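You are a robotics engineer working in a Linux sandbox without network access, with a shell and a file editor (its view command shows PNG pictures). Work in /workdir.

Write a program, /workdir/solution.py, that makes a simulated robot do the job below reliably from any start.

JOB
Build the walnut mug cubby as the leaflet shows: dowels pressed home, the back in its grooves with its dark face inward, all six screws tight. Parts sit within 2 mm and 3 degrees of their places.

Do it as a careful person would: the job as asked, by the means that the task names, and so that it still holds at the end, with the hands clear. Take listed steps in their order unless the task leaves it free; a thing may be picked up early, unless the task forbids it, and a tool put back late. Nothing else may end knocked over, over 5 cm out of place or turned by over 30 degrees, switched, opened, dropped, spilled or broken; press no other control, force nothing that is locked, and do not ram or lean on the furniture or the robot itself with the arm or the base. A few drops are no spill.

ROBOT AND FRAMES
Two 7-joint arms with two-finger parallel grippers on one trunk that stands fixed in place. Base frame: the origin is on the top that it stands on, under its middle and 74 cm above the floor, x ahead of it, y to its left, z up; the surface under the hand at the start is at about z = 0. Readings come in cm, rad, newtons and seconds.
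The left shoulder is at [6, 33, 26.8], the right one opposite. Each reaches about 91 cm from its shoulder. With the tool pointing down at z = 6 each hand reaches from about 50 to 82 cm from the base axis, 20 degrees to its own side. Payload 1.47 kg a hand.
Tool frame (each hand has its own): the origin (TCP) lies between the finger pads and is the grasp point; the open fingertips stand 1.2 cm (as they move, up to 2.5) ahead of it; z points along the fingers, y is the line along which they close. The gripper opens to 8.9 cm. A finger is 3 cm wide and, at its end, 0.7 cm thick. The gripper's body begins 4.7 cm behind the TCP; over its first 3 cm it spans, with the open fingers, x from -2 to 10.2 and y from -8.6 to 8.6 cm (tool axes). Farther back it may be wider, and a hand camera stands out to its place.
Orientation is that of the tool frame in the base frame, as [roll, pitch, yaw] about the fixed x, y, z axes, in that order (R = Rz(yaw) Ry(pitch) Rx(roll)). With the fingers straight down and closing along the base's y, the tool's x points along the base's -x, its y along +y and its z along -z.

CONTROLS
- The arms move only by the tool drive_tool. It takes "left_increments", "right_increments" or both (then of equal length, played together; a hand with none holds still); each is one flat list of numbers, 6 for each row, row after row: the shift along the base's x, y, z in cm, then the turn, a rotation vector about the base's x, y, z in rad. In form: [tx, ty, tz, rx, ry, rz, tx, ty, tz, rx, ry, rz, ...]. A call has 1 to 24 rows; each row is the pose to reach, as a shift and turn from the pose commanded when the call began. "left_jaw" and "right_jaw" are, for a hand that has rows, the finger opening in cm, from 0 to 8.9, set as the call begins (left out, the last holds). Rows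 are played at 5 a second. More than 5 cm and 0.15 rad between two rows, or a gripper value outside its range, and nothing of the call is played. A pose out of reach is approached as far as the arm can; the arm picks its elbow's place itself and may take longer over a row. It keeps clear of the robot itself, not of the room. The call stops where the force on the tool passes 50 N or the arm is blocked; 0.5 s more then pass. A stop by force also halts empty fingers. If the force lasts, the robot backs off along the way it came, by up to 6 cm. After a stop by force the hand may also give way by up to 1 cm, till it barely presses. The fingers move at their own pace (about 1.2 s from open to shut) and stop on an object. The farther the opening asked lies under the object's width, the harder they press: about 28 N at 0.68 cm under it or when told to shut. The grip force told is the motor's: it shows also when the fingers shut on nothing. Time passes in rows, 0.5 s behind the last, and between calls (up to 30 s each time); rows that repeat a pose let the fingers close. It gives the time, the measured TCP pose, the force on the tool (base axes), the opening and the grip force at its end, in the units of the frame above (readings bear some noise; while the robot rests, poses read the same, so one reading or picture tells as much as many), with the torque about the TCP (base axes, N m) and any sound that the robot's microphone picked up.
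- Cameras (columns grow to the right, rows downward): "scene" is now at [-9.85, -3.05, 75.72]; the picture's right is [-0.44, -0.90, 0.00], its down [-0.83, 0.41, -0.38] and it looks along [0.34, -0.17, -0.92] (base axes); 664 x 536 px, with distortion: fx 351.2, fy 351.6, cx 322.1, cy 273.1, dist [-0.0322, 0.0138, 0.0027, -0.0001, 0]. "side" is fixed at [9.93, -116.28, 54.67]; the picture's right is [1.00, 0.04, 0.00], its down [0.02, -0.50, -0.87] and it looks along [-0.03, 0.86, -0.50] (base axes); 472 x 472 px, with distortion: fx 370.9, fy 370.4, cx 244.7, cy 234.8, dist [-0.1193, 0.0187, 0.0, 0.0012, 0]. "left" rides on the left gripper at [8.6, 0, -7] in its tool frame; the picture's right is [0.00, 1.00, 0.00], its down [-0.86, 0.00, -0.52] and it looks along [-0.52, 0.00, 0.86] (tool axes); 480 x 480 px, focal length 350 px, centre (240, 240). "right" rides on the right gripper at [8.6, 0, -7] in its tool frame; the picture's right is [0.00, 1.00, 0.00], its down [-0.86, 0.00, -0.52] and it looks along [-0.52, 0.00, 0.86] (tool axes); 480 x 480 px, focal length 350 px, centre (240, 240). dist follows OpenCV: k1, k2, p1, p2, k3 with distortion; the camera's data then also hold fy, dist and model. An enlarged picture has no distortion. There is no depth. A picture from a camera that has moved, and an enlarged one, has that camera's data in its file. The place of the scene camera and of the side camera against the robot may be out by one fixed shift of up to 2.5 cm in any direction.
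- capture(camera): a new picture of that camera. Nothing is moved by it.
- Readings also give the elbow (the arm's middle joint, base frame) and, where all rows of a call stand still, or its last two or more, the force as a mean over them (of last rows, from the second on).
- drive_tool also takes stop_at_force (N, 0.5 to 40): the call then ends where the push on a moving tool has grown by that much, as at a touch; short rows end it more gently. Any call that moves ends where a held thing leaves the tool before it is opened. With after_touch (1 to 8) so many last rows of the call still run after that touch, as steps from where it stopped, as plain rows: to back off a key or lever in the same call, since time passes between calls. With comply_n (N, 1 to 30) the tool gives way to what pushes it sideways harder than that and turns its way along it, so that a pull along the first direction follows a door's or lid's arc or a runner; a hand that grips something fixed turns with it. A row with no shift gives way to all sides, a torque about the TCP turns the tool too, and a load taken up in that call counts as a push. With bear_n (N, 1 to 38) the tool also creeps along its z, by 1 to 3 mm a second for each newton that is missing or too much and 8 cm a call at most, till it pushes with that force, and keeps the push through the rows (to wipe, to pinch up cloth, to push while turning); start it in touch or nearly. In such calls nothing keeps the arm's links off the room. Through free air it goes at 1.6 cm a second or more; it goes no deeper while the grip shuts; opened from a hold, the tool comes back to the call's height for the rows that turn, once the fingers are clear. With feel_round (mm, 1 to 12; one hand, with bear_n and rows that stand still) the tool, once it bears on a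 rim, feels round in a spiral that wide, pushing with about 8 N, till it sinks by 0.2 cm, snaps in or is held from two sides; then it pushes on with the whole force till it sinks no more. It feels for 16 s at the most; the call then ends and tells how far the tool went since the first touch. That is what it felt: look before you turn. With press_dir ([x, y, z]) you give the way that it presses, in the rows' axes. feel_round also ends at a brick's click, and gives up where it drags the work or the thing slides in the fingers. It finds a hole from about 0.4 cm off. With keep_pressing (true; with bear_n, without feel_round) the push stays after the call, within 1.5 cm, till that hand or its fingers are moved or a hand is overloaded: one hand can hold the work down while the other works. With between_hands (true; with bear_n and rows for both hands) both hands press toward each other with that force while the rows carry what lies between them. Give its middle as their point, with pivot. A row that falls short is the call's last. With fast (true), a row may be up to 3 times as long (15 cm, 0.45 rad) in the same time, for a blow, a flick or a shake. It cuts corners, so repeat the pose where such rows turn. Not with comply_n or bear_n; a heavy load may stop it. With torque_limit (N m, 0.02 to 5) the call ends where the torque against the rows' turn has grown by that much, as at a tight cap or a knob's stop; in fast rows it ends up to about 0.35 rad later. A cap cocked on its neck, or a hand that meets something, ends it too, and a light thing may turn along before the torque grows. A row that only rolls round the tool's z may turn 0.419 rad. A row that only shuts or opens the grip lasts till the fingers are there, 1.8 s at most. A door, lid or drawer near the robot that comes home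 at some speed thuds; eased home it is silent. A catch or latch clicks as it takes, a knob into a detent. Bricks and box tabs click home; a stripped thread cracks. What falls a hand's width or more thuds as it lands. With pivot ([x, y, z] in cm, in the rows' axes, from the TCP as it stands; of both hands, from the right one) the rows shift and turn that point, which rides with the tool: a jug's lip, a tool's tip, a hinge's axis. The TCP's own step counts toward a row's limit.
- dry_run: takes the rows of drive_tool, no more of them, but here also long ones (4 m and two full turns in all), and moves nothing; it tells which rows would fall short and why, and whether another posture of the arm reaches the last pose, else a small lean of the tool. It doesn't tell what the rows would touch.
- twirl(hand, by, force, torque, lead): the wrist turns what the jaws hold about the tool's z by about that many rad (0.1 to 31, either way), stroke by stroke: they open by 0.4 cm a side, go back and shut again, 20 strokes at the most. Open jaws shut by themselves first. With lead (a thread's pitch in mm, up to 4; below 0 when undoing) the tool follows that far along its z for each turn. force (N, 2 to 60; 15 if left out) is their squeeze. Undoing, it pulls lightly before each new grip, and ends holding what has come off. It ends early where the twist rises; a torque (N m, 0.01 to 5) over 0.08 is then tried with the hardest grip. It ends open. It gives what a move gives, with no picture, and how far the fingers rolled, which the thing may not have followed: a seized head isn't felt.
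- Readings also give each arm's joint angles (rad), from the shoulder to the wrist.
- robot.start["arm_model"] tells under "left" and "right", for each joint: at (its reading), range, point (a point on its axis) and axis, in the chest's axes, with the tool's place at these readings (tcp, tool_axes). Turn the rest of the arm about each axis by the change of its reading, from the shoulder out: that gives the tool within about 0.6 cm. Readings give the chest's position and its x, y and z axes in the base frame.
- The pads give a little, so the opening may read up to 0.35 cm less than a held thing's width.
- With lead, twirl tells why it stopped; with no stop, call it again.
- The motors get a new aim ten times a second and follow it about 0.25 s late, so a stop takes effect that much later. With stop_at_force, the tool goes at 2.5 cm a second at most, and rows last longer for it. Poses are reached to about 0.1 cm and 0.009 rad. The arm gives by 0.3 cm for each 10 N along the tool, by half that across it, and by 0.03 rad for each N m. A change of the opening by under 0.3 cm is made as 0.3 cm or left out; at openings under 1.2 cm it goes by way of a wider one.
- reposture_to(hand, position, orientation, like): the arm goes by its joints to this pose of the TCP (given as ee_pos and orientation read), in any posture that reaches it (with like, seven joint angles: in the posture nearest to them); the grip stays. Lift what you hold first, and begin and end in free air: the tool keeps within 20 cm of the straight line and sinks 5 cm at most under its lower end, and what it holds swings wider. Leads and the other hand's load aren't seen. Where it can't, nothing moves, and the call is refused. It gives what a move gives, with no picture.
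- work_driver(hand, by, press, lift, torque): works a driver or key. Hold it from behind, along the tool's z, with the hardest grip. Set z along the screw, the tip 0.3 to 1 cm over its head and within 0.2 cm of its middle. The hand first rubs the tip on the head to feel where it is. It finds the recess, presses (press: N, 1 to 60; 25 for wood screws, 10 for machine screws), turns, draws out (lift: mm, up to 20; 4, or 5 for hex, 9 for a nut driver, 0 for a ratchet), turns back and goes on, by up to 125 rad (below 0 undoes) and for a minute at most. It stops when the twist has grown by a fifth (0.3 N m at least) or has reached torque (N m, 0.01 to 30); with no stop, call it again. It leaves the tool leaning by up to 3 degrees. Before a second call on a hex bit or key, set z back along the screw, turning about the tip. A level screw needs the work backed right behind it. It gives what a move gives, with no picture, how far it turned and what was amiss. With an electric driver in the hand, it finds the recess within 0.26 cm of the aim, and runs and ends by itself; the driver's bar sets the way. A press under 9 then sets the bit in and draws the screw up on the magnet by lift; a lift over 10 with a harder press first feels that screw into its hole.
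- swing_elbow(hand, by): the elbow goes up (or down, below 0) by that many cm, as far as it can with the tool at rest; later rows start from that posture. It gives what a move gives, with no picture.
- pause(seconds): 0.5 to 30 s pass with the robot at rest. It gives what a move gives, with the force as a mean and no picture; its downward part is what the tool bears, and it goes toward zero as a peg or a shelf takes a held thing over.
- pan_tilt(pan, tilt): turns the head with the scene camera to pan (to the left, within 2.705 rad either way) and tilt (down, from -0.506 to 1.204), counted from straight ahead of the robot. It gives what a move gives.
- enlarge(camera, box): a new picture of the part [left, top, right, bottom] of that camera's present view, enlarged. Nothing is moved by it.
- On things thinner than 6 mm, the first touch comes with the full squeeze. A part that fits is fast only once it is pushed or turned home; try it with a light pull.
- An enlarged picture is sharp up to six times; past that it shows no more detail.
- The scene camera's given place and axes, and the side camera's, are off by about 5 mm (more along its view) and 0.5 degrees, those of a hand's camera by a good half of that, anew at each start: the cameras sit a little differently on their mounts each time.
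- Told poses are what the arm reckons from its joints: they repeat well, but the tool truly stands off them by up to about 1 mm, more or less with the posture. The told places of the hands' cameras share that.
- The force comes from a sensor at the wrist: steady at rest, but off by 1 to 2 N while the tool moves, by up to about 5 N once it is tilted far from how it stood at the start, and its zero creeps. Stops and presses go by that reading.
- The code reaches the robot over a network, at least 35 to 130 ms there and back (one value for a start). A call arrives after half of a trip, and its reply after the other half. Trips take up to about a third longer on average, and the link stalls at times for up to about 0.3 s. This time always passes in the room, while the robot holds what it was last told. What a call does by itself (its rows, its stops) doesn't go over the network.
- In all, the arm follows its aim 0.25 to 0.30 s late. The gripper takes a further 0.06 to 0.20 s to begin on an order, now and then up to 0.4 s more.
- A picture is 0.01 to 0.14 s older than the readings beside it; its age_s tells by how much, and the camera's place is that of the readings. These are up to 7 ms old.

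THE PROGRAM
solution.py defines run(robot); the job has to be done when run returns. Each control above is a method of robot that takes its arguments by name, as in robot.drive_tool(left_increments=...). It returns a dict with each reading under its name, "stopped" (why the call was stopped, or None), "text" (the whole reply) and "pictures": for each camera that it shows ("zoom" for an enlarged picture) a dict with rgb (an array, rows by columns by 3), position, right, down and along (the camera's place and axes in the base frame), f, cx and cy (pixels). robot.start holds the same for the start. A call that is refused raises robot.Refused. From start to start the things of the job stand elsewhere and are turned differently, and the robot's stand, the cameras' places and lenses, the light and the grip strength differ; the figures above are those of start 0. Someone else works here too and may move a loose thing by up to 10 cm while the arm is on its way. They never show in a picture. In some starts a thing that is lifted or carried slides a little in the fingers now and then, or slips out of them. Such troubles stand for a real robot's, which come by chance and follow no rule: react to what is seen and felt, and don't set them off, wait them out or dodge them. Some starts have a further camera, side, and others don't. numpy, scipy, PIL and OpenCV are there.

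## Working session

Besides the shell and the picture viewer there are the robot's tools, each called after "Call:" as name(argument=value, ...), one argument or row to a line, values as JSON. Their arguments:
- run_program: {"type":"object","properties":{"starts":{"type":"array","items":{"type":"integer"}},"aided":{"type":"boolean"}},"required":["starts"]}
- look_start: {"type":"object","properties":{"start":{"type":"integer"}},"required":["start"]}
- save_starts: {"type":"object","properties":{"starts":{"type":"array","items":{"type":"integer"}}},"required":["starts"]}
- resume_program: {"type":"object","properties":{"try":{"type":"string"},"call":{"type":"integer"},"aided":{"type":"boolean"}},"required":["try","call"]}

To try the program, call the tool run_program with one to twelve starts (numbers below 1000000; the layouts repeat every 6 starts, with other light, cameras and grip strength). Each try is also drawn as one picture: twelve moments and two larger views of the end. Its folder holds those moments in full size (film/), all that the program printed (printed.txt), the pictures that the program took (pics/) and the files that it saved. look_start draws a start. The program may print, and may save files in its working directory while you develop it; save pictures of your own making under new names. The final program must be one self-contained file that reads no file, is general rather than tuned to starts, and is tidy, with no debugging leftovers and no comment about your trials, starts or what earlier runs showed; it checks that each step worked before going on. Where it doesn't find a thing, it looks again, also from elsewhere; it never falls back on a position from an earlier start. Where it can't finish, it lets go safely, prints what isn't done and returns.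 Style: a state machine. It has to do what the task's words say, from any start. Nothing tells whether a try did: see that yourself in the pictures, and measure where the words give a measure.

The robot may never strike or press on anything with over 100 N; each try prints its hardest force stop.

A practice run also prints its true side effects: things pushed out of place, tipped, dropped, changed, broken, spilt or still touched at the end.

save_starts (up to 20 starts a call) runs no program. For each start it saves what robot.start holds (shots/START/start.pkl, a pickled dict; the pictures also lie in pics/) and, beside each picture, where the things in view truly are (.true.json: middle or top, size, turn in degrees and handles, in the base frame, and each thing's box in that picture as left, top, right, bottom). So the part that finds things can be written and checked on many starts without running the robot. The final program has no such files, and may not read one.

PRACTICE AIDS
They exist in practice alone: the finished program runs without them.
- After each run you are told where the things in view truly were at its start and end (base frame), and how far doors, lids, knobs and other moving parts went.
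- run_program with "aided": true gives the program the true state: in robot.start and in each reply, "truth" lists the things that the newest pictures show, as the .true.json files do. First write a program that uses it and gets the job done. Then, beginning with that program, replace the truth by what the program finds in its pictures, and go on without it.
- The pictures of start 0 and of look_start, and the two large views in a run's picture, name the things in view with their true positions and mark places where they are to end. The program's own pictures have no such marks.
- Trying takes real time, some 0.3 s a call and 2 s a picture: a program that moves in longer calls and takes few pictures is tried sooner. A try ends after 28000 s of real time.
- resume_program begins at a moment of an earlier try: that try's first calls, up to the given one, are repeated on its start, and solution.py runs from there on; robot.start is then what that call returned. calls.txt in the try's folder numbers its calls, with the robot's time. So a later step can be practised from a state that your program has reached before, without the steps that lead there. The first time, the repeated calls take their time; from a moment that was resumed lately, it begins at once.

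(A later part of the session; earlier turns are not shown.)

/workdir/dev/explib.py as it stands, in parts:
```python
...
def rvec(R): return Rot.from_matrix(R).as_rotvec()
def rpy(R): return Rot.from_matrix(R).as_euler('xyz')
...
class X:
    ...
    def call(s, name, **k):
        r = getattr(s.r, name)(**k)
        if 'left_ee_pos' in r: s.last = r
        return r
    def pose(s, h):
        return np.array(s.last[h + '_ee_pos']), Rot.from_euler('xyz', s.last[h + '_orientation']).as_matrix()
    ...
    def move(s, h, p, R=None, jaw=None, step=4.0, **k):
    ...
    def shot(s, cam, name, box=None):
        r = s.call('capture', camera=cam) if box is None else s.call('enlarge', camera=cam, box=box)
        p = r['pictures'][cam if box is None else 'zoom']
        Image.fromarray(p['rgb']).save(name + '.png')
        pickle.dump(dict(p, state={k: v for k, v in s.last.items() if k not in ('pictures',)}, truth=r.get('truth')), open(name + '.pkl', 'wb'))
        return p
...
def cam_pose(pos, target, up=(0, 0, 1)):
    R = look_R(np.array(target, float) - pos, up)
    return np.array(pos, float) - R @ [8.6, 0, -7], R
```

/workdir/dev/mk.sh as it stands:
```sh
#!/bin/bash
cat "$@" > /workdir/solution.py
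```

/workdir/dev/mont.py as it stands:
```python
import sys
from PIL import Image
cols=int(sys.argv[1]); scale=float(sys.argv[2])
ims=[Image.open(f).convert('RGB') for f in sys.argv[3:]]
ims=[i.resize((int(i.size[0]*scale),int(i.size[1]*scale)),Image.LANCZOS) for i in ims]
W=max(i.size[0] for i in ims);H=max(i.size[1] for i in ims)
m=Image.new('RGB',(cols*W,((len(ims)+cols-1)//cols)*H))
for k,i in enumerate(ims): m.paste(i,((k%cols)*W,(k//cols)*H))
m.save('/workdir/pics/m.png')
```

View /workdir/pics/m.png

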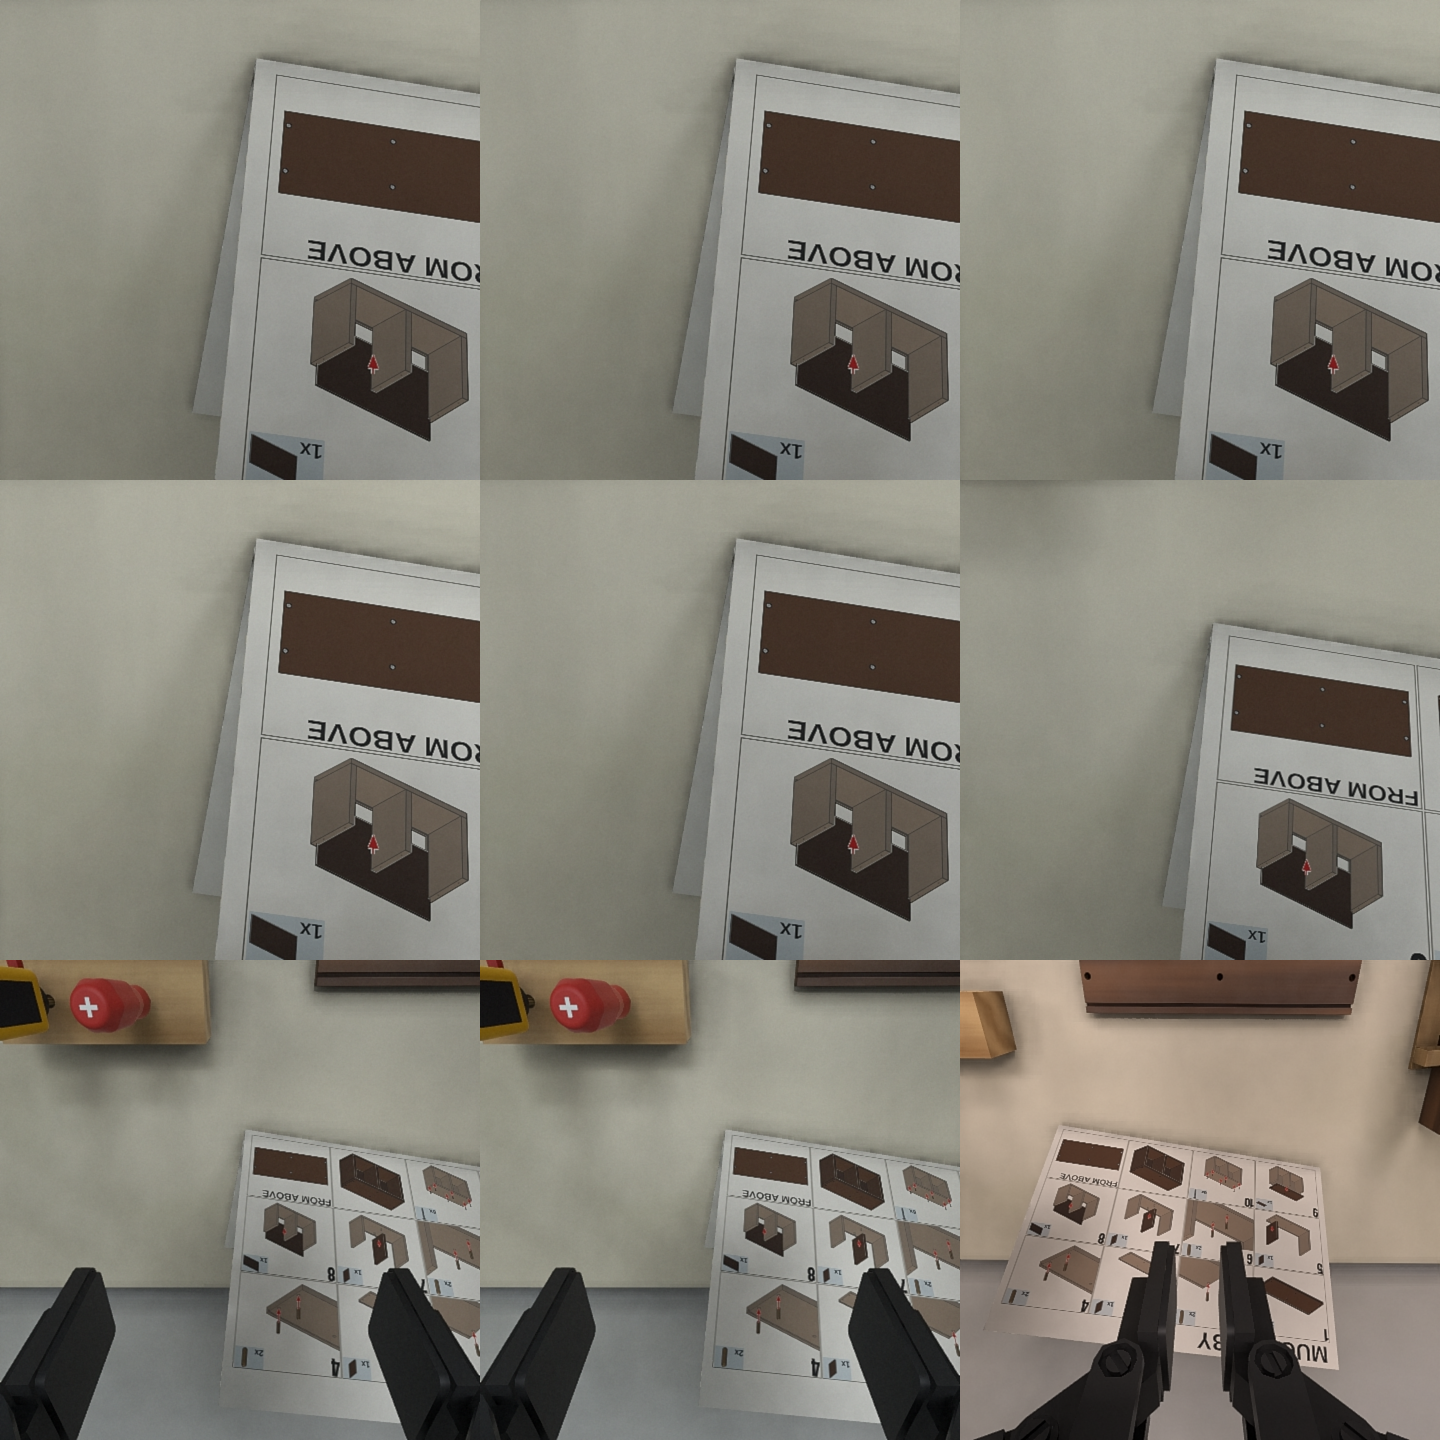

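```bash
cd /workdir/runs/005_start1; python3 ../../dev/mont.py 3 1 mast1.png mast1z.png mast2.png bot.png bot2z.png side.png
```

```text
(no output)
```

View /workdir/pics/m.png

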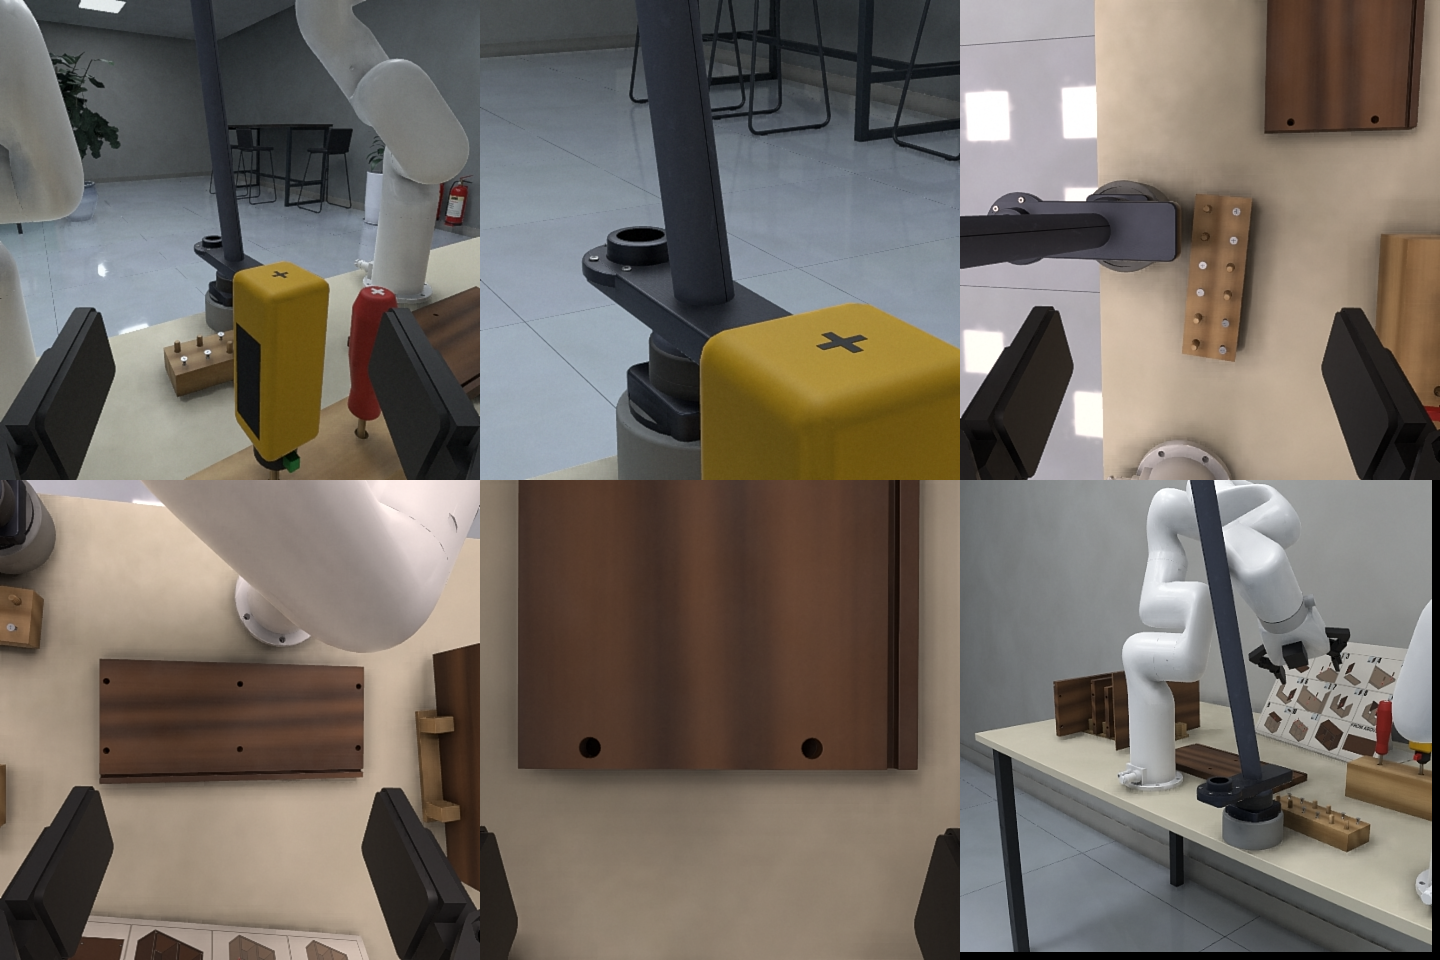

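```bash
cd /workdir/dev && cat > kin0.py <<'EOF'
class Kin:
    def __init__(s, model, chest):
        s.q0 = np.array(model['at']); s.lim = np.array(model['range'])
        s.pt = np.array(model['point']) + chest; s.ax = np.array(model['axis'])
        s.ax /= np.linalg.norm(s.ax, axis=1)[:, None]
        s.tcp = np.array(model['tcp']) + chest
        U, _, V = np.linalg.svd(np.array(model['tool_axes']).T); s.R0 = U @ V
        s.K = [np.array([[0, -a[2], a[1]], [a[2], 0, -a[0]], [-a[1], a[0], 0]]) for a in s.ax]
        s.K2 = [k @ k for k in s.K]
    def chain(s, q):
        R = np.eye(3); t = np.zeros(3); P = np.zeros((7, 3)); A = np.zeros((7, 3))
        for i in range(7):
            P[i] = R @ s.pt[i] + t; A[i] = R @ s.ax[i]
            d = q[i] - s.q0[i]
            R = R @ (np.eye(3) + np.sin(d) * s.K[i] + (1 - np.cos(d)) * s.K2[i])
            t = P[i] - R @ s.pt[i]
        return R @ s.tcp + t, R @ s.R0, P, A
    def ik(s, p, R, q, pull=None, n=60):
        q = np.array(q, float)
        for it in range(n):
            p1, R1, P, A = s.chain(q)
            e = np.r_[(p - p1) / 30, rvec(R @ R1.T)]
            J = np.r_[np.cross(A, p1 - P).T / 30, A.T]
            Ji = J.T @ np.linalg.inv(J @ J.T + 1e-3 * np.eye(6))
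            dq = Ji @ e
            if pull is not None and it < n - 10:
                dq += (np.eye(7) - Ji @ J) @ (0.3 * np.array([0, 0, 1, 0, .3, 0, 0]) * (pull - q))
            m = np.abs(dq).max()
            if m > 0.3: dq *= 0.3 / m
            q = np.clip(q + dq, s.lim[:, 0] + .05, s.lim[:, 1] - .05)
            if m < 1e-4: break
        p1, R1, _, _ = s.chain(q)
        return q, np.linalg.norm(p - p1) + 30 * np.linalg.norm(rvec(R @ R1.T))
    def sols(s, p, R, n=30, seed=0):
        rng = np.random.default_rng(seed); out = []
        for k in range(n):
            q = np.array([rng.uniform(-2, 2), rng.uniform(-1, 1), 0, rng.uniform(1, 2.8), rng.uniform(-2.5, 2.5), rng.uniform(0, 2.5), rng.uniform(-3, 3)])
            q, e = s.ik(np.array(p, float), R, q, pull=np.zeros(7))
            if e < 0.1 and not any(np.abs(q - o).max() < 0.15 for o in out): out.append(q)
        out.sort(key=lambda q: abs(q[2]) + 0.5 * abs(q[4]) + 0.2 * abs(q[0]))
        return out
EOF
cat explib.py kin0.py > t.py; cat >> t.py <<'EOF'
import glob
d=pickle.load(open('../shots/1/start.pkl','rb'))
K={h:Kin(d['arm_model'][h],np.array([0,0,26.8])) for h in ('left','right')}
for f in ['bot','bot2','mast1','mast2','tools']:
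    st=pickle.load(open(f'../runs/005_start1/{f}.pkl','rb'))['state']
    for h in K:
        p,R,P,A=K[h].chain(st[h+'_joint angles'])
        print(f,h,p-st[h+'_ee_pos'],rvec(R@Rot.from_euler('xyz',st[h+'_orientation']).as_matrix().T), P[3]-st[h+'_elbow'])
for h in K: 
    print(h); print(K[h].chain(np.array([0,0,0,np.pi/2,0,np.pi/2,0])))
def back(p,uv,z):
    d=p['along']+p['right']*(uv[0]-p['cx'])/p['f']+p['down']*(uv[1]-p['cy'])/p['f']
    return p['position']+d*(z-p['position'][2])/d[2]
p=pickle.load(open('../runs/005_start1/mast2.pkl','rb'))
for z in (9,10,11,12): print(z,back(p,(217,203),z),back(p,(217,260),z),back(p,(150,230),z))
print(back(p,(136,0),0),back(p,(145,470),0))
print(K['right'].sols(*cam_pose(np.array([36, -20, 50.]), (36, 25, 50))))
EOF
python3 t.py
```

```text
bot left [-0.008 -0.025  0.002] [ 0. -0.  0.] [ 0.046  0.038 -0.023]
bot right [ 0.003 -0.037  0.037] [ 0.003 -0.    -0.001] [ 0.003 -0.041  0.002]
bot2 left [0.006 0.017 0.049] [-0.     0.     0.001] [ 0.005  0.011 -0.024]
bot2 right [ 0.025 -0.008 -0.001] [ 0.001 -0.001 -0.001] [0.036 0.002 0.024]
mast1 left [-0.011  0.053 -0.008] [ 0. -0.  0.] [0.013 0.019 0.041]
mast1 right [-0.033  0.013  0.042] [0.001 0.    0.   ] [-0.033  0.027  0.071]
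mast2 left [-0.068 -0.012 -0.009] [ 0.001  0.003 -0.   ] [-0.013  0.067 -0.008]
mast2 right [ 0.025 -0.008 -0.001] [ 0.001 -0.001 -0.001] [0.036 0.002 0.024]
tools left [ 0.006  0.012 -0.   ] [ 0.    -0.001 -0.002] [ 0.011 -0.046  0.001]
tools right [ 0.003 -0.037  0.037] [ 0.003 -0.    -0.001] [ 0.003 -0.041  0.002]
left
(array([53.098, 32.997, 39.17 ]), array([[ 1., -0., -0.],
       [-0., -1., -0.],
       [-0.,  0., -1.]]), array([[ 6.   , 33.   , 26.8  ],
       [ 6.   , 33.   , 26.8  ],
       [ 6.001, 33.004, 56.1  ],
       [11.256, 33.003, 56.098],
       [45.505, 32.999, 63.856],
       [45.505, 32.999, 63.856],
       [53.101, 32.997, 54.15 ]]), array([[ 0.,  0., -1.],
       [ 0.,  1.,  0.],
       [-0., -0., -1.],
       [ 0.,  1.,  0.],
       [-1.,  0., -0.],
       [ 0.,  1., -0.],
       [ 0.,  0.,  1.]]))
right
(array([ 53.106, -32.986,  39.177]), array([[ 1.,  0.,  0.],
       [ 0., -1.,  0.],
       [ 0., -0., -1.]]), array([[  6.   , -33.   ,  26.8  ],
       [  6.   , -33.   ,  26.8  ],
       [  6.004, -33.   ,  56.109],
       [ 11.245, -32.996,  56.105],
       [ 45.496, -32.996,  63.853],
       [ 45.496, -32.996,  63.853],
       [ 53.103, -32.992,  54.157]]), array([[ 0.,  0.,  1.],
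       [-0.,  1.,  0.],
       [-0.,  0.,  1.],
       [-0.,  1.,  0.],
       [ 1.,  0.,  0.],
       [-0.,  1.,  0.],
       [ 0.,  0., -1.]]))
9 [6.986 2.22  9.   ] [ 6.954 -2.942  9.   ] [ 0.576 -0.272  9.   ]
10 [ 7.215  2.207 10.   ] [ 7.184 -2.787 10.   ] [ 1.013 -0.204 10.   ]
11 [ 7.444  2.195 11.   ] [ 7.414 -2.632 11.   ] [ 1.45  -0.135 11.   ]
12 [ 7.673  2.183 12.   ] [ 7.644 -2.476 12.   ] [ 1.887 -0.067 12.   ]
[-4.38  25.351  0.   ] [ -4.827 -32.02    0.   ]
[array([ 0.118, -0.374, -0.117,  2.712,  1.95 ,  1.905, -2.278]), array([ 1.766, -1.954, -1.185,  2.79 ,  0.605,  0.16 , -1.861]), array([-1.428, -1.975,  1.495,  2.725, -2.037,  2.04 , -0.619]), array([ 1.973, -1.359, -1.597,  2.464, -1.812, -0.776,  0.411]), array([ 1.988, -1.627, -1.514,  2.415, -2.092, -0.548,  0.624])]
```

```bash
cd /workdir/dev
cat > explib2.py <<'EOF'
def tool(z, x):
    z = np.array(z, float); z /= np.linalg.norm(z); x = np.array(x, float); x = x - z * (x @ z); x /= np.linalg.norm(x)
    return np.c_[x, np.cross(z, x), z]
class Y(X):
    def __init__(s, robot):
        X.__init__(s, robot)
        m = robot.start.get('arm_model') or MODEL
        s.K = {h: Kin(m[h], np.array([0, 0, 26.8])) for h in ('left', 'right')}
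    def go(s, h, p, R, seg=0.8, pick=0):
        S = s.K[h].sols(p, R)
        if not S: print('NO IK', p); return False
        q1 = S[pick]; q0 = s.q(h); n = int(np.ceil(np.abs(q1 - q0).max() / seg))
        for i in range(n):
            q = q0 + (q1 - q0) * (i + 1) / n
            pp, RR, _, _ = s.K[h].chain(q)
            t0 = s.last['clock']
            try:
                r = s.call('reposture_to', hand=h, position=[float(x) for x in pp], orientation=[float(x) for x in rpy(RR)], like=[float(x) for x in q])
            except s.r.Refused as e:
                print('REFUSED', h, pp, q, e); return False
            if np.abs(s.q(h) - q).max() > 0.05 or r['stopped']: print('  seg', pp, 'dq', s.q(h) - q, r['stopped'], round(r['clock'] - t0, 1))
        print('go', h, s.pose(h)[0], s.q(h), s.last['clock'])
        return True
    def truth(s, name):
        for cam in ('scene', 'left', 'right', 'side'):
            T = [t for t in s.call('capture', camera=cam)['truth'] if t['name'] == name]
            if T: return T
    def say(s, r, h):
        print('   ', r['stopped'], '|', s.pose(h)[0], 'F', r[h + '_wrist_force'], 'T', r[h + '_ft_torque'], 'open', r[h + '_opening'], r[h + '_grasp_force'], {k: v for k, v in r.items() if not k.startswith(('left', 'right', 'chest', 'head', 'text', 'truth', 'pictures', 'stopped'))})
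EOF
python3 - <<'EOF'
import pickle
d=pickle.load(open('../shots/1/start.pkl','rb'))
open('model.py','w').write('MODEL = '+repr(d['arm_model'])+'\n')
EOF
cat > e3.py <<'EOF'
def run(robot):
    x = Y(robot)
    x.go('right', [38, -33, 42], tool([0, 0, -1], [1, 0, 0]))
    x.go('left', [36, 25, 45], tool([0, 0, -1], [0, -1, 0]))
    if x.go('right', *cam_pose(np.array([36, -20, 50.]), (36, 25, 50))):
        for j in (8.9, 2.6, 0.0):
            x.move('left', [36, 25, 45], jaw=j)
            r = x.call('pause', seconds=1.5)
            x.shot('right', f'g{j}', [160, 150, 320, 310])
        x.shot('right', 'gall')
        x.go('left', [36, 25, 45], tool([0, 0, -1], [1, 0, 0]))
        x.shot('right', 'gside', [140, 110, 340, 310])
        x.shot('right', 'gsideall')
    x.go('right', [38, -33, 42], tool([0, 0, -1], [1, 0, 0]))
    x.go('left', [32, 33, 20], tool([0, 0, -1], [1, 0, 0]))
    for z in (7, 20, 45):
        rows = [[-d, 0, z - 20, 0, 0, 0] for d in range(0, 24)]
        print(z, robot.dry_run(left_increments=[float(v) for v in np.ravel(rows)])['text'][:400])
    x.go('left', [32, 33, 20], tool([-.4, 0, -1], [1, 0, 0]))
    rows = [[-d, 0, 7 - 20, 0, 0, 0] for d in range(0, 24)]
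    print('tilt', robot.dry_run(left_increments=[float(v) for v in np.ravel(rows)])['text'][:400])
    x.go('left', [32, 33, 20], tool([0, 0, -1], [0, 1, 0]))
    print('yaw90', robot.dry_run(left_increments=[float(v) for v in np.ravel(rows)])['text'][:400])
    for d in ([1, 0, 0], [0, 1, 0], [0.7, -0.7, 0]):
        x.go('left', [20, 0, 20], tool([0, 0, -1], d))
        rows = [[-k * 0.7, 0, 7 - 20, 0, 0, 0] for k in range(0, 24)]
        print('mast', d, robot.dry_run(left_increments=[float(v) for v in np.ravel(rows)])['text'][:400])
    x.go('left', [32, 45, 35], tool([0, 0, -1], [1, 0, 0]))
    for a in (70, 55, 40):
        a = np.radians(a)
        for sg in (1, -1):
            R = tool([np.cos(a), np.sin(a), 0], [-sg * np.sin(a), sg * np.cos(a), 0])
            print(np.degrees(a), sg, x.K['right'].sols([22, 17, 21], R)[:3])
EOF
./mk.sh explib.py kin0.py model.py explib2.py e3.py
```

```text
(no output)
```

Call:
run_program(
  starts=[1],
)

```text
start 1: the program ran to its end; ended at 53 s after 36 calls; force stops 0; side effects: none; picture: runs/006_start1/film.png
truly, at the start (base frame, cm): cubby bottom middle [22.3, 27.4, 0.8], turned -90.0 degrees; cubby side middle [26.8, 73.3, 8.3], turned 5.0 degrees; cubby side middle [27.8, 62.3, 8.3], turned 5.0 degrees; cubby divider middle [27.3, 67.8, 7.7], turned 5.0 degrees; cubby back middle [28.3, 57.1, 10.5], turned 5.0 degrees; cubby top middle [26.2, 79.2, 8.3], turned 5.0 degrees; wooden dowel middle [9.1, 2.0, 3.0], turned -95.0 degrees; wooden dowel middle [8.8, -1.0, 3.0], turned -95.0 degrees; wooden dowel middle [8.1, -9.9, 3.0], turned -95.0 degrees; wooden dowel middle [7.8, -12.9, 3.0], turned -95.0 degrees; wooden dowel middle [11.6, -4.2, 3.0], turned -95.0 degrees; wooden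 dowel middle [11.3, -7.2, 3.0], turned -95.0 degrees; cross screwdriver middle [31.0, -5.9, 10.1], turned -90.0 degrees; electric cross screwdriver middle [30.9, -14.3, 15.9], turned -90.0 degrees; way bar (green end pushed in: it drives in; red: o middle [30.4, -14.3, 10.8], slid to 0.5 (shut -0.5, open 0.5); tool block middle [31.0, -10.0, 3.5], turned -90.0 degrees
truly, at the end (base frame, cm): cubby bottom middle [22.3, 27.4, 0.8], turned -90.0 degrees; cubby side middle [26.8, 73.3, 8.3], turned 5.0 degrees; cubby side middle [27.8, 62.3, 8.3], turned 5.0 degrees; cubby divider middle [27.3, 67.8, 7.7], turned 5.0 degrees; cubby back middle [28.3, 57.1, 10.5], turned 5.0 degrees; cubby top middle [26.2, 79.2, 8.3], turned 5.0 degrees; wooden dowel middle [9.1, 2.0, 3.0], turned -95.0 degrees; wooden dowel middle [8.8, -1.0, 3.0], turned -95.0 degrees; wooden dowel middle [8.1, -9.9, 3.0], turned -95.0 degrees; wooden dowel middle [7.8, -12.9, 3.0], turned -95.0 degrees; wooden dowel middle [11.6, -4.2, 3.0], turned -95.0 degrees; wooden dowel middle [11.3, -7.2, 3.0], turned -95.0 degrees; electric cross screwdriver middle [30.9, -14.3, 15.9], turned -90.0 degrees; way bar (green end pushed in: it drives in; red: o middle [30.4, -14.3, 10.8], slid to 0.5 (shut -0.5, open 0.5); cross screwdriver middle [31.0, -5.9, 10.1], turned -90.0 degrees; board holder middle [27.3, 68.3, 2.0], turned -85.0 degrees
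truly, parts that move: way bar (green end pushed in: it drives in; red: o slides from -5 (shut) to 5 (open) mm: 5 at the start, 5 to 5 on the way, 5 at the end; electric cross screwdriver shaft turns from 0 (shut) to 360 (open) degrees: -0 at the start, -0 to -0 on the way, -0 at the end
e last pose from here)
go left [19.98 -0.06 19.99] [ 1.131 -0.34   0.038  2.466  0.014  1.019  1.154] 37.9
mast [1, 0, 0] left hand would fall short: row 22, 23, 24 (row 22: the arm would meet the robot's body; short by 0.8 cm and 0.0 rad; no clear posture reaches the last pose from here; it does with the tool turned by [0.0, 0.262, 0.0] rad about the base axes)
  seg [19.982 -0.03  19.998] dq [-0.055 -0.002  0.05   0.002  0.024 -0.001 -0.022] None 2.5
  seg [20.  0. 20.] dq [-0.054 -0.002  0.05   0.002  0.023 -0.003 -0.016] None 1.6
go left [19.99 -0.02 19.97] [ 1.114 -0.346  0.052  2.473  0.024  1.012  2.724] 42.0
mast [0, 1, 0] left hand would fall short: row 17, 18, 19, 20, 21, 22, 23, 24 (row 17: the arm would meet the robot's body; short by 0.8 cm and 0.0 rad; no clear posture reaches the last pose from here)
  seg [19.969 -0.017 19.982] dq [ 0.064  0.001 -0.061 -0.001 -0.024  0.001  0.017] None 2.7
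go left [19.97  0.01 19.98] [ 1.218 -0.344 -0.044  2.47  -0.019  1.018  0.4  ] 48.0
mast [0.7, -0.7, 0] left hand would fall short: row 21, 22, 23, 24 (row 21: the arm would meet the robot's body; short by 0.9 cm and 0.0 rad; no clear posture reaches the last pose from here)
go left [31.98 45.01 35.  ] [-0.433 -0.649  0.     2.26   0.002  1.531 -0.433] 53.4
70.0 1 [array([-0.59 , -1.975,  1.657,  2.647,  0.185, -1.306,  0.326]), array([-0.527,  2.009,  1.315,  2.613,  2.913,  0.892, -0.329]), array([-0.254, -0.752,  1.669,  2.643, -2.944,  1.015,  2.227])]
70.0 -1 [array([ 1.285,  0.609,  0.011,  2.56 ,  0.072, -1.599,  1.566]), array([-0.527,  2.009,  1.314,  2.613,  2.912,  0.892,  2.813]), array([-0.43 ,  1.534,  1.399,  2.638,  2.934,  0.996, -3.004])]
55.0 1 [array([ 1.487,  0.626,  0.025,  2.493,  0.548, -1.559, -1.595]), array([ 1.47 ,  0.058, -0.012,  2.627, -2.596,  1.173,  1.341]), array([ 0.732,  0.076,  0.721,  2.632, -2.61 ,  1.198,  1.303])]
55.0 -1 [array([ 1.481,  0.627,  0.031,  2.492,  0.547, -1.561,  1.544]), array([ 1.469,  0.059, -0.011,  2.627, -2.596,  1.173, -1.801]), array([-0.384, -1.576,  1.822,  2.678,  0.314, -0.898,  3.004])]
40.0 1 [array([ 1.594,  0.684,  0.078,  2.314,  0.957, -1.528, -1.718]), array([ 1.638,  0.147, -0.033,  2.521, -2.177,  1.282,  1.19 ]), array([-0.045,  2.009,  1.335,  2.606,  2.64 ,  1.849, -0.272])]
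40.0 -1 [array([ 1.637,  0.148, -0.033,  2.521, -2.177,  1.283, -1.952]), array([-0.173, -1.645,  1.8  ,  2.619,  0.364, -0.367,  3.004]), array([-0.164, -1.321,  1.604,  2.366, -2.044,  0.211, -1.259])]
```

```bash
cd /workdir/runs/006_start1; head -c 2500 printed.txt; python3 ../../dev/mont.py 3 1 g8.9.png g2.6.png g0.0.png gside.png gall.png gsideall.png
```

```text
  seg [ 42.874 -10.256  38.595] dq [ 0.092 -0.004 -0.085  0.004 -0.006 -0.004  0.013] None 2.5
go right [ 37.96 -33.05  42.05] [-0.012 -0.48   0.007  1.941  0.003  1.679 -0.007] 5.8
go left [35.99 24.95 45.03] [ 0.248 -0.469  0.01   1.841  0.003  1.77  -1.314] 14.8
REFUSED right [36.    -9.566 46.255] [ 0.118 -0.374 -0.117  2.712  1.95   1.905 -2.278] it found no way there; nothing moved
go right [ 38.01 -33.    41.98] [-0.016 -0.478  0.01   1.939  0.005  1.679 -0.005] 23.3
go left [32.01 33.04 20.03] [-0.01  -0.744  0.01   2.744  0.003  1.141  0.   ] 27.3
7 left hand would fall short: row 12, 13, 14, 15, 16, 17, 18, 19, 20, 21, 22, 23, 24 (row 12: joint 2, 4 at its end (1 is at the shoulder); short by 1.0 cm and 0.0 rad; no clear posture reaches the last pose from here)
20 left hand would fall short: row 15, 16, 17, 18, 19, 20, 21, 22, 23, 24 (row 15: the arm would meet the robot's body; short by 0.6 cm and 0.0 rad; no clear posture reaches the last pose from here)
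45 every row is in reach
go left [32.03 33.02 20.01] [-0.01  -0.36   0.007  2.452  0.003  1.431 -0.005] 29.6
tilt left hand would fall short: row 18, 19, 20, 21, 22, 23, 24 (row 18: joint 4 at its end (1 is at the shoulder); short by 0.8 cm and 0.0 rad; no clear posture reaches the last pose from here)
go left [31.97 33.02 19.93] [-0.012 -0.745  0.012  2.747  0.005  1.138  1.566] 33.8
yaw90 left hand would fall short: row 12, 13, 14, 15, 16, 17, 18, 19, 20, 21, 22, 23, 24 (row 12: joint 2, 4 at its end (1 is at the shoulder); short by 1.0 cm and 0.0 rad; no clear posture reaches the last pose from here)
go left [19.98 -0.06 19.99] [ 1.131 -0.34   0.038  2.466  0.014  1.019  1.154] 37.9
mast [1, 0, 0] left hand would fall short: row 22, 23, 24 (row 22: the arm would meet the robot's body; short by 0.8 cm and 0.0 rad; no clear posture reaches the last pose from here; it does with the tool turned by [0.0, 0.262, 0.0] rad about the base axes)
  seg [19.982 -0.03  19.998] dq [-0.055 -0.002  0.05   0.002  0.024 -0.001 -0.022] None 2.5
  seg [20.  0. 20.] dq [-0.054 -0.002  0.05   0.002  0.023 -0.003 -0.016] None 1.6
go left [19.99 -0.02 19.97] [ 1.114 -0.346  0.052  2.473  0.024  1.012  2.724] 42.0
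mast [0, 1, 0] left hand would fall short: row 17, 18, 19, 20, 21, 22, 23, 24 (row 17: the arm would meet the robot's body; short by 0.8 cm and 0.0 rad; no clear posture reaches the last pose from here)
  seg [19.969 -0.017 19.982] dq [ 0.064  0.001 -0.061 -0.001 -0.024  0.001  0.017] None 2.7
go left [19.Traceback (most recent call last):
  File "/workdir/runs/006_start1/../../dev/mont.py", line 4, in <module>
    ims=[Image.open(f).convert('RGB') for f in sys.argv[3:]]
         ~~~~~~~~~~^^^
    fp = builtins.open(filename, "rb")
FileNotFoundError: [Errno 2] No such file or directory: 'g8.9.png'
```

View /workdir/pics/m.png

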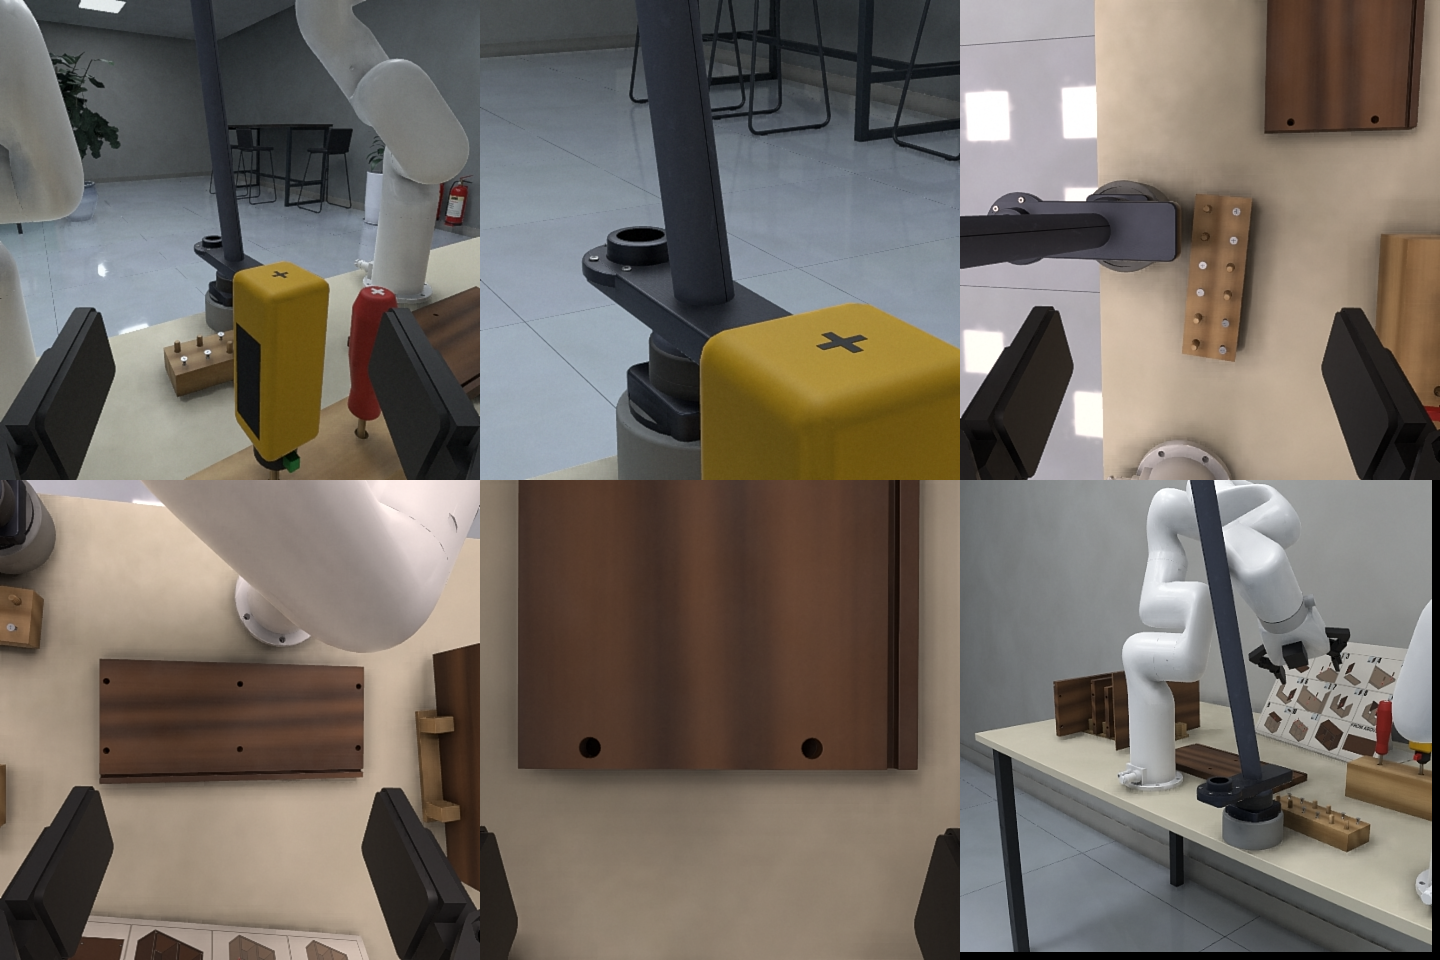

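```bash
cd /workdir/dev
cat > e4.py <<'EOF'
def run(robot):
    x = Y(robot)
    x.go('right', [38, -33, 42], tool([0, 0, -1], [1, 0, 0]))
    def st(): 
        t = [t for t in x.last['truth'] if t['name'] == 'cubby bottom']
        print('   bottom', [(a['centre'], a['yaw']) for a in t])
    for P, D, F in (([22.3, 17], [7, -3], 18), ([23.5, 34], [4, 0], 12)):
        R = tool([-0.15, 0, -1], [1, 0, 0])
        x.go('left', [P[0], P[1], 14], R)
        x.move('left', [P[0], P[1], 6], R, jaw=0)
        x.call('pause', seconds=1.0)
        r = x.move('left', [P[0], P[1], 2.5], R, stop_at_force=4); x.say(r, 'left')
        rows = [[0] * 6] * 4 + [[D[0] * k / 16, D[1] * k / 16, 0, 0, 0, 0] for k in range(1, 17)]
        r = x.call('drive_tool', left_increments=[float(v) for v in np.ravel(rows)], bear_n=F, press_dir=[0, 0, -1]); x.say(r, 'left')
        x.move('left', x.pose('left')[0] + [0, 0, 10]); x.call('capture', camera='left'); print([(a['centre'], a['yaw']) for a in x.truth('cubby bottom')])
    x.go('left', [32, 55, 45], tool([0, 0, -1], [1, 1, 0]))
    a = np.radians(60)
    R = tool([np.cos(a), np.sin(a), 0], [-np.sin(a), np.cos(a), 0])
    S = x.K['right'].sols([22, 19, 21], R, n=60); print(np.array(S))
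    R0 = tool([0, 1, 0], [-1, 0, 0])
    S = x.K['right'].sols([32, 0, 42], R0, n=60); print(np.array(S))
    for Rt in (tool([0, 0.5, -1], [1, 0, 0]), tool([0, 1, -1], [1, 0, 0]), tool([0, 1, -0.3], [1, 0, 0]), tool([0, 1, 0], [1, 0, 0]), tool([0, 1, 0.3], [1, 0, 0])):
        x.go('right', [38, -5, 45], Rt)
    x.go('right', [32, 0, 42], tool([0, 1, 0], [0, 0, 1]))
    x.shot('right', 'a')
    x.go('right', [32, 0, 42], R0)
    x.go('right', [28, 15, 35], R)
    r = x.move('right', [22, 19, 21], R); print(r['text'])
    x.shot('side', 'b'); x.shot('scene', 'c')
    rows = [[-d * 0.5, 0, 0, 0, 0, 0] for d in range(0, 24)]
    print(robot.dry_run(right_increments=[float(v) for v in np.ravel(rows)])['text'][:400])
EOF
./mk.sh explib.py kin0.py model.py explib2.py e4.py
```

```text
(no output)
```

Call:
run_program(
  starts=[1],
  aided=true,
)

```text
start 1: the program ran to its end; ended at 80 s after 42 calls; force stops 0; side effects: none; picture: runs/007_start1/film.png
truly, at the start (base frame, cm): cubby bottom middle [22.3, 27.4, 0.8], turned -90.0 degrees; cubby side middle [26.8, 73.3, 8.3], turned 5.0 degrees; cubby side middle [27.8, 62.3, 8.3], turned 5.0 degrees; cubby divider middle [27.3, 67.8, 7.7], turned 5.0 degrees; cubby back middle [28.3, 57.1, 10.5], turned 5.0 degrees; cubby top middle [26.2, 79.2, 8.3], turned 5.0 degrees; wooden dowel middle [9.1, 2.0, 3.0], turned -95.0 degrees; wooden dowel middle [8.8, -1.0, 3.0], turned -95.0 degrees; wooden dowel middle [8.1, -9.9, 3.0], turned -95.0 degrees; wooden dowel middle [7.8, -12.9, 3.0], turned -95.0 degrees; wooden dowel middle [11.6, -4.2, 3.0], turned -95.0 degrees; wooden dowel middle [11.3, -7.2, 3.0], turned -95.0 degrees; cross screwdriver middle [31.0, -5.9, 10.1], turned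 -90.0 degrees; electric cross screwdriver middle [30.9, -14.3, 15.9], turned -90.0 degrees; way bar (green end pushed in: it drives in; red: o middle [30.4, -14.3, 10.8], slid to 0.5 (shut -0.5, open 0.5); tool block middle [31.0, -10.0, 3.5], turned -90.0 degrees
truly, at the end (base frame, cm): cubby bottom middle [36.4, 27.4, 0.8], turned -86.0 degrees; cubby side middle [26.8, 73.3, 8.3], turned 5.0 degrees; cubby divider middle [27.3, 67.8, 7.7], turned 5.0 degrees; cubby back middle [28.3, 57.1, 10.5], turned 5.0 degrees; cubby top middle [26.2, 79.2, 8.3], turned 5.0 degrees; wooden dowel middle [9.1, 2.0, 3.0], turned -95.0 degrees; wooden dowel middle [8.8, -1.0, 3.0], turned -95.0 degrees; wooden dowel middle [8.1, -9.9, 3.0], turned -95.0 degrees; wooden dowel middle [7.8, -12.9, 3.0], turned -95.0 degrees; wooden dowel middle [11.6, -4.2, 3.0], turned -95.0 degrees; wooden dowel middle [11.3, -7.2, 3.0], turned -95.0 degrees; cross screwdriver middle [31.0, -5.9, 10.1], turned -90.0 degrees; screw stand middle [9.9, -5.6, 1.6], turned -95.0 degrees; electric cross screwdriver middle [30.9, -14.3, 15.9], turned -90.0 degrees; tool block middle [31.0, -10.0, 3.5], turned -90.0 degrees; way bar (green end pushed in: it drives in; red: o middle [30.4, -14.3, 10.8], slid to 0.5 (shut -0.5, open 0.5)
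truly, parts that move: way bar (green end pushed in: it drives in; red: o slides from -5 (shut) to 5 (open) mm: 5 at the start, 5 to 5 on the way, 5 at the end; electric cross screwdriver shaft turns from 0 (shut) to 360 (open) degrees: -0 at the start, -0 to -0 on the way, -0 at the end
1.354 -0.947  2.777  0.512  0.021 -2.998]
 [ 1.764 -0.501 -1.372  2.482 -1.578 -0.936 -0.907]]
go right [37.97 -5.12 45.06] [ 0.534 -0.349 -0.026  1.871  0.4    1.396  0.483] 47.5
go right [37.98 -4.97 45.  ] [ 0.522 -0.466 -0.112  2.093  0.7    1.234  0.265] 50.3
go right [38.   -4.97 44.95] [ 0.414 -0.536 -0.159  2.361  1.271  1.215 -0.176] 52.6
go right [38.03 -4.94 45.02] [ 0.304 -0.49  -0.133  2.477  1.585  1.377 -0.422] 54.8
go right [38.05 -4.99 45.03] [ 0.244 -0.394 -0.108  2.581  1.857  1.6   -0.637] 57.2
solution.py:158: UserWarning: Gimbal lock detected. Setting third angle to zero since it is not possible to uniquely determine all angles.
  x.go('right', [32, 0, 42], tool([0, 1, 0], [0, 0, 1]))
  seg [32.  0. 42.] dq [ 0.067 -0.007 -0.066  0.004 -0.002  0.011  0.001] None 1.5
go right [31.94  0.03 41.97] [ 0.333 -0.072 -0.07   2.471 -1.377 -1.384  0.723] 66.6
  seg [32.  0. 42.] dq [ 0.061 -0.001 -0.057  0.004  0.003  0.005 -0.007] None 1.7
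go right [31.99  0.03 41.97] [ 0.312 -0.066 -0.047  2.471 -1.372 -1.391 -0.855] 72.1
  seg [31.743 10.619 43.481] dq [-0.23   0.003  0.229 -0.004 -0.005 -0.002 -0.001] None 3.0
  seg [28. 15. 35.] dq [-0.084 -0.001  0.087  0.001  0.002 -0.001 -0.006] None 2.5
go right [28.04 14.94 35.04] [ 1.164  0.077  0.084  2.648  0.218 -1.164 -1.663] 77.6
move right [22 19 21] err [-0.07  0.   -0.01] 0.004 q [ 1.351  0.644  0.115  2.452  0.396 -1.557 -1.651]
clock: 79.0
left_ee_pos: [31.98, 55.01, 45.0]
left_orientation: [-3.14, 0.0, 0.784]
left_wrist_force: [-0.1, -0.4, -0.1]
left_ft_torque: [0.05, 0.0, 0.0]
left_opening: 0.0
left_grasp_force: 18.1
left_joint angles: [-0.691, -0.377, -0.007, 1.77, -0.005, 1.749, 0.084]
left_elbow: [1.38, 29.3, 56.0]
right_ee_pos: [21.93, 19.0, 20.99]
right_orientation: [1.567, -0.002, 2.618]
right_wrist_force: [-1.0, 0.7, 0.5]
right_ft_torque: [-0.06, 0.02, -0.16]
right_opening: 8.88
right_grasp_force: 0.0
right_joint angles: [1.351, 0.644, 0.115, 2.452, 0.396, -1.557, -1.651]
right_elbow: [10.18, -11.6, 47.11]
right joints allow a turn about the tool's z of: [5.061, -1.92]
chest position: [-0.02, 0.01, 26.81]
chest axes: [[1.0, 0.0, 0.0], [0.0, 1.0, 0.0], [0.0, 0.0, 1.0]]
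head pan, tilt: [0.688, 1.105]
right hand would fall short: row 11, 12, 13, 14, 15, 16, 17, 18, 19, 20, 21, 22, 23, 24 (row 11: the arm would meet the robot's body; short by 0.5 cm and 0.0 rad; no clear posture reaches the last pose from here; it does with the tool turned by [0.0, 0.0, 0.262] rad about the base axes)
```

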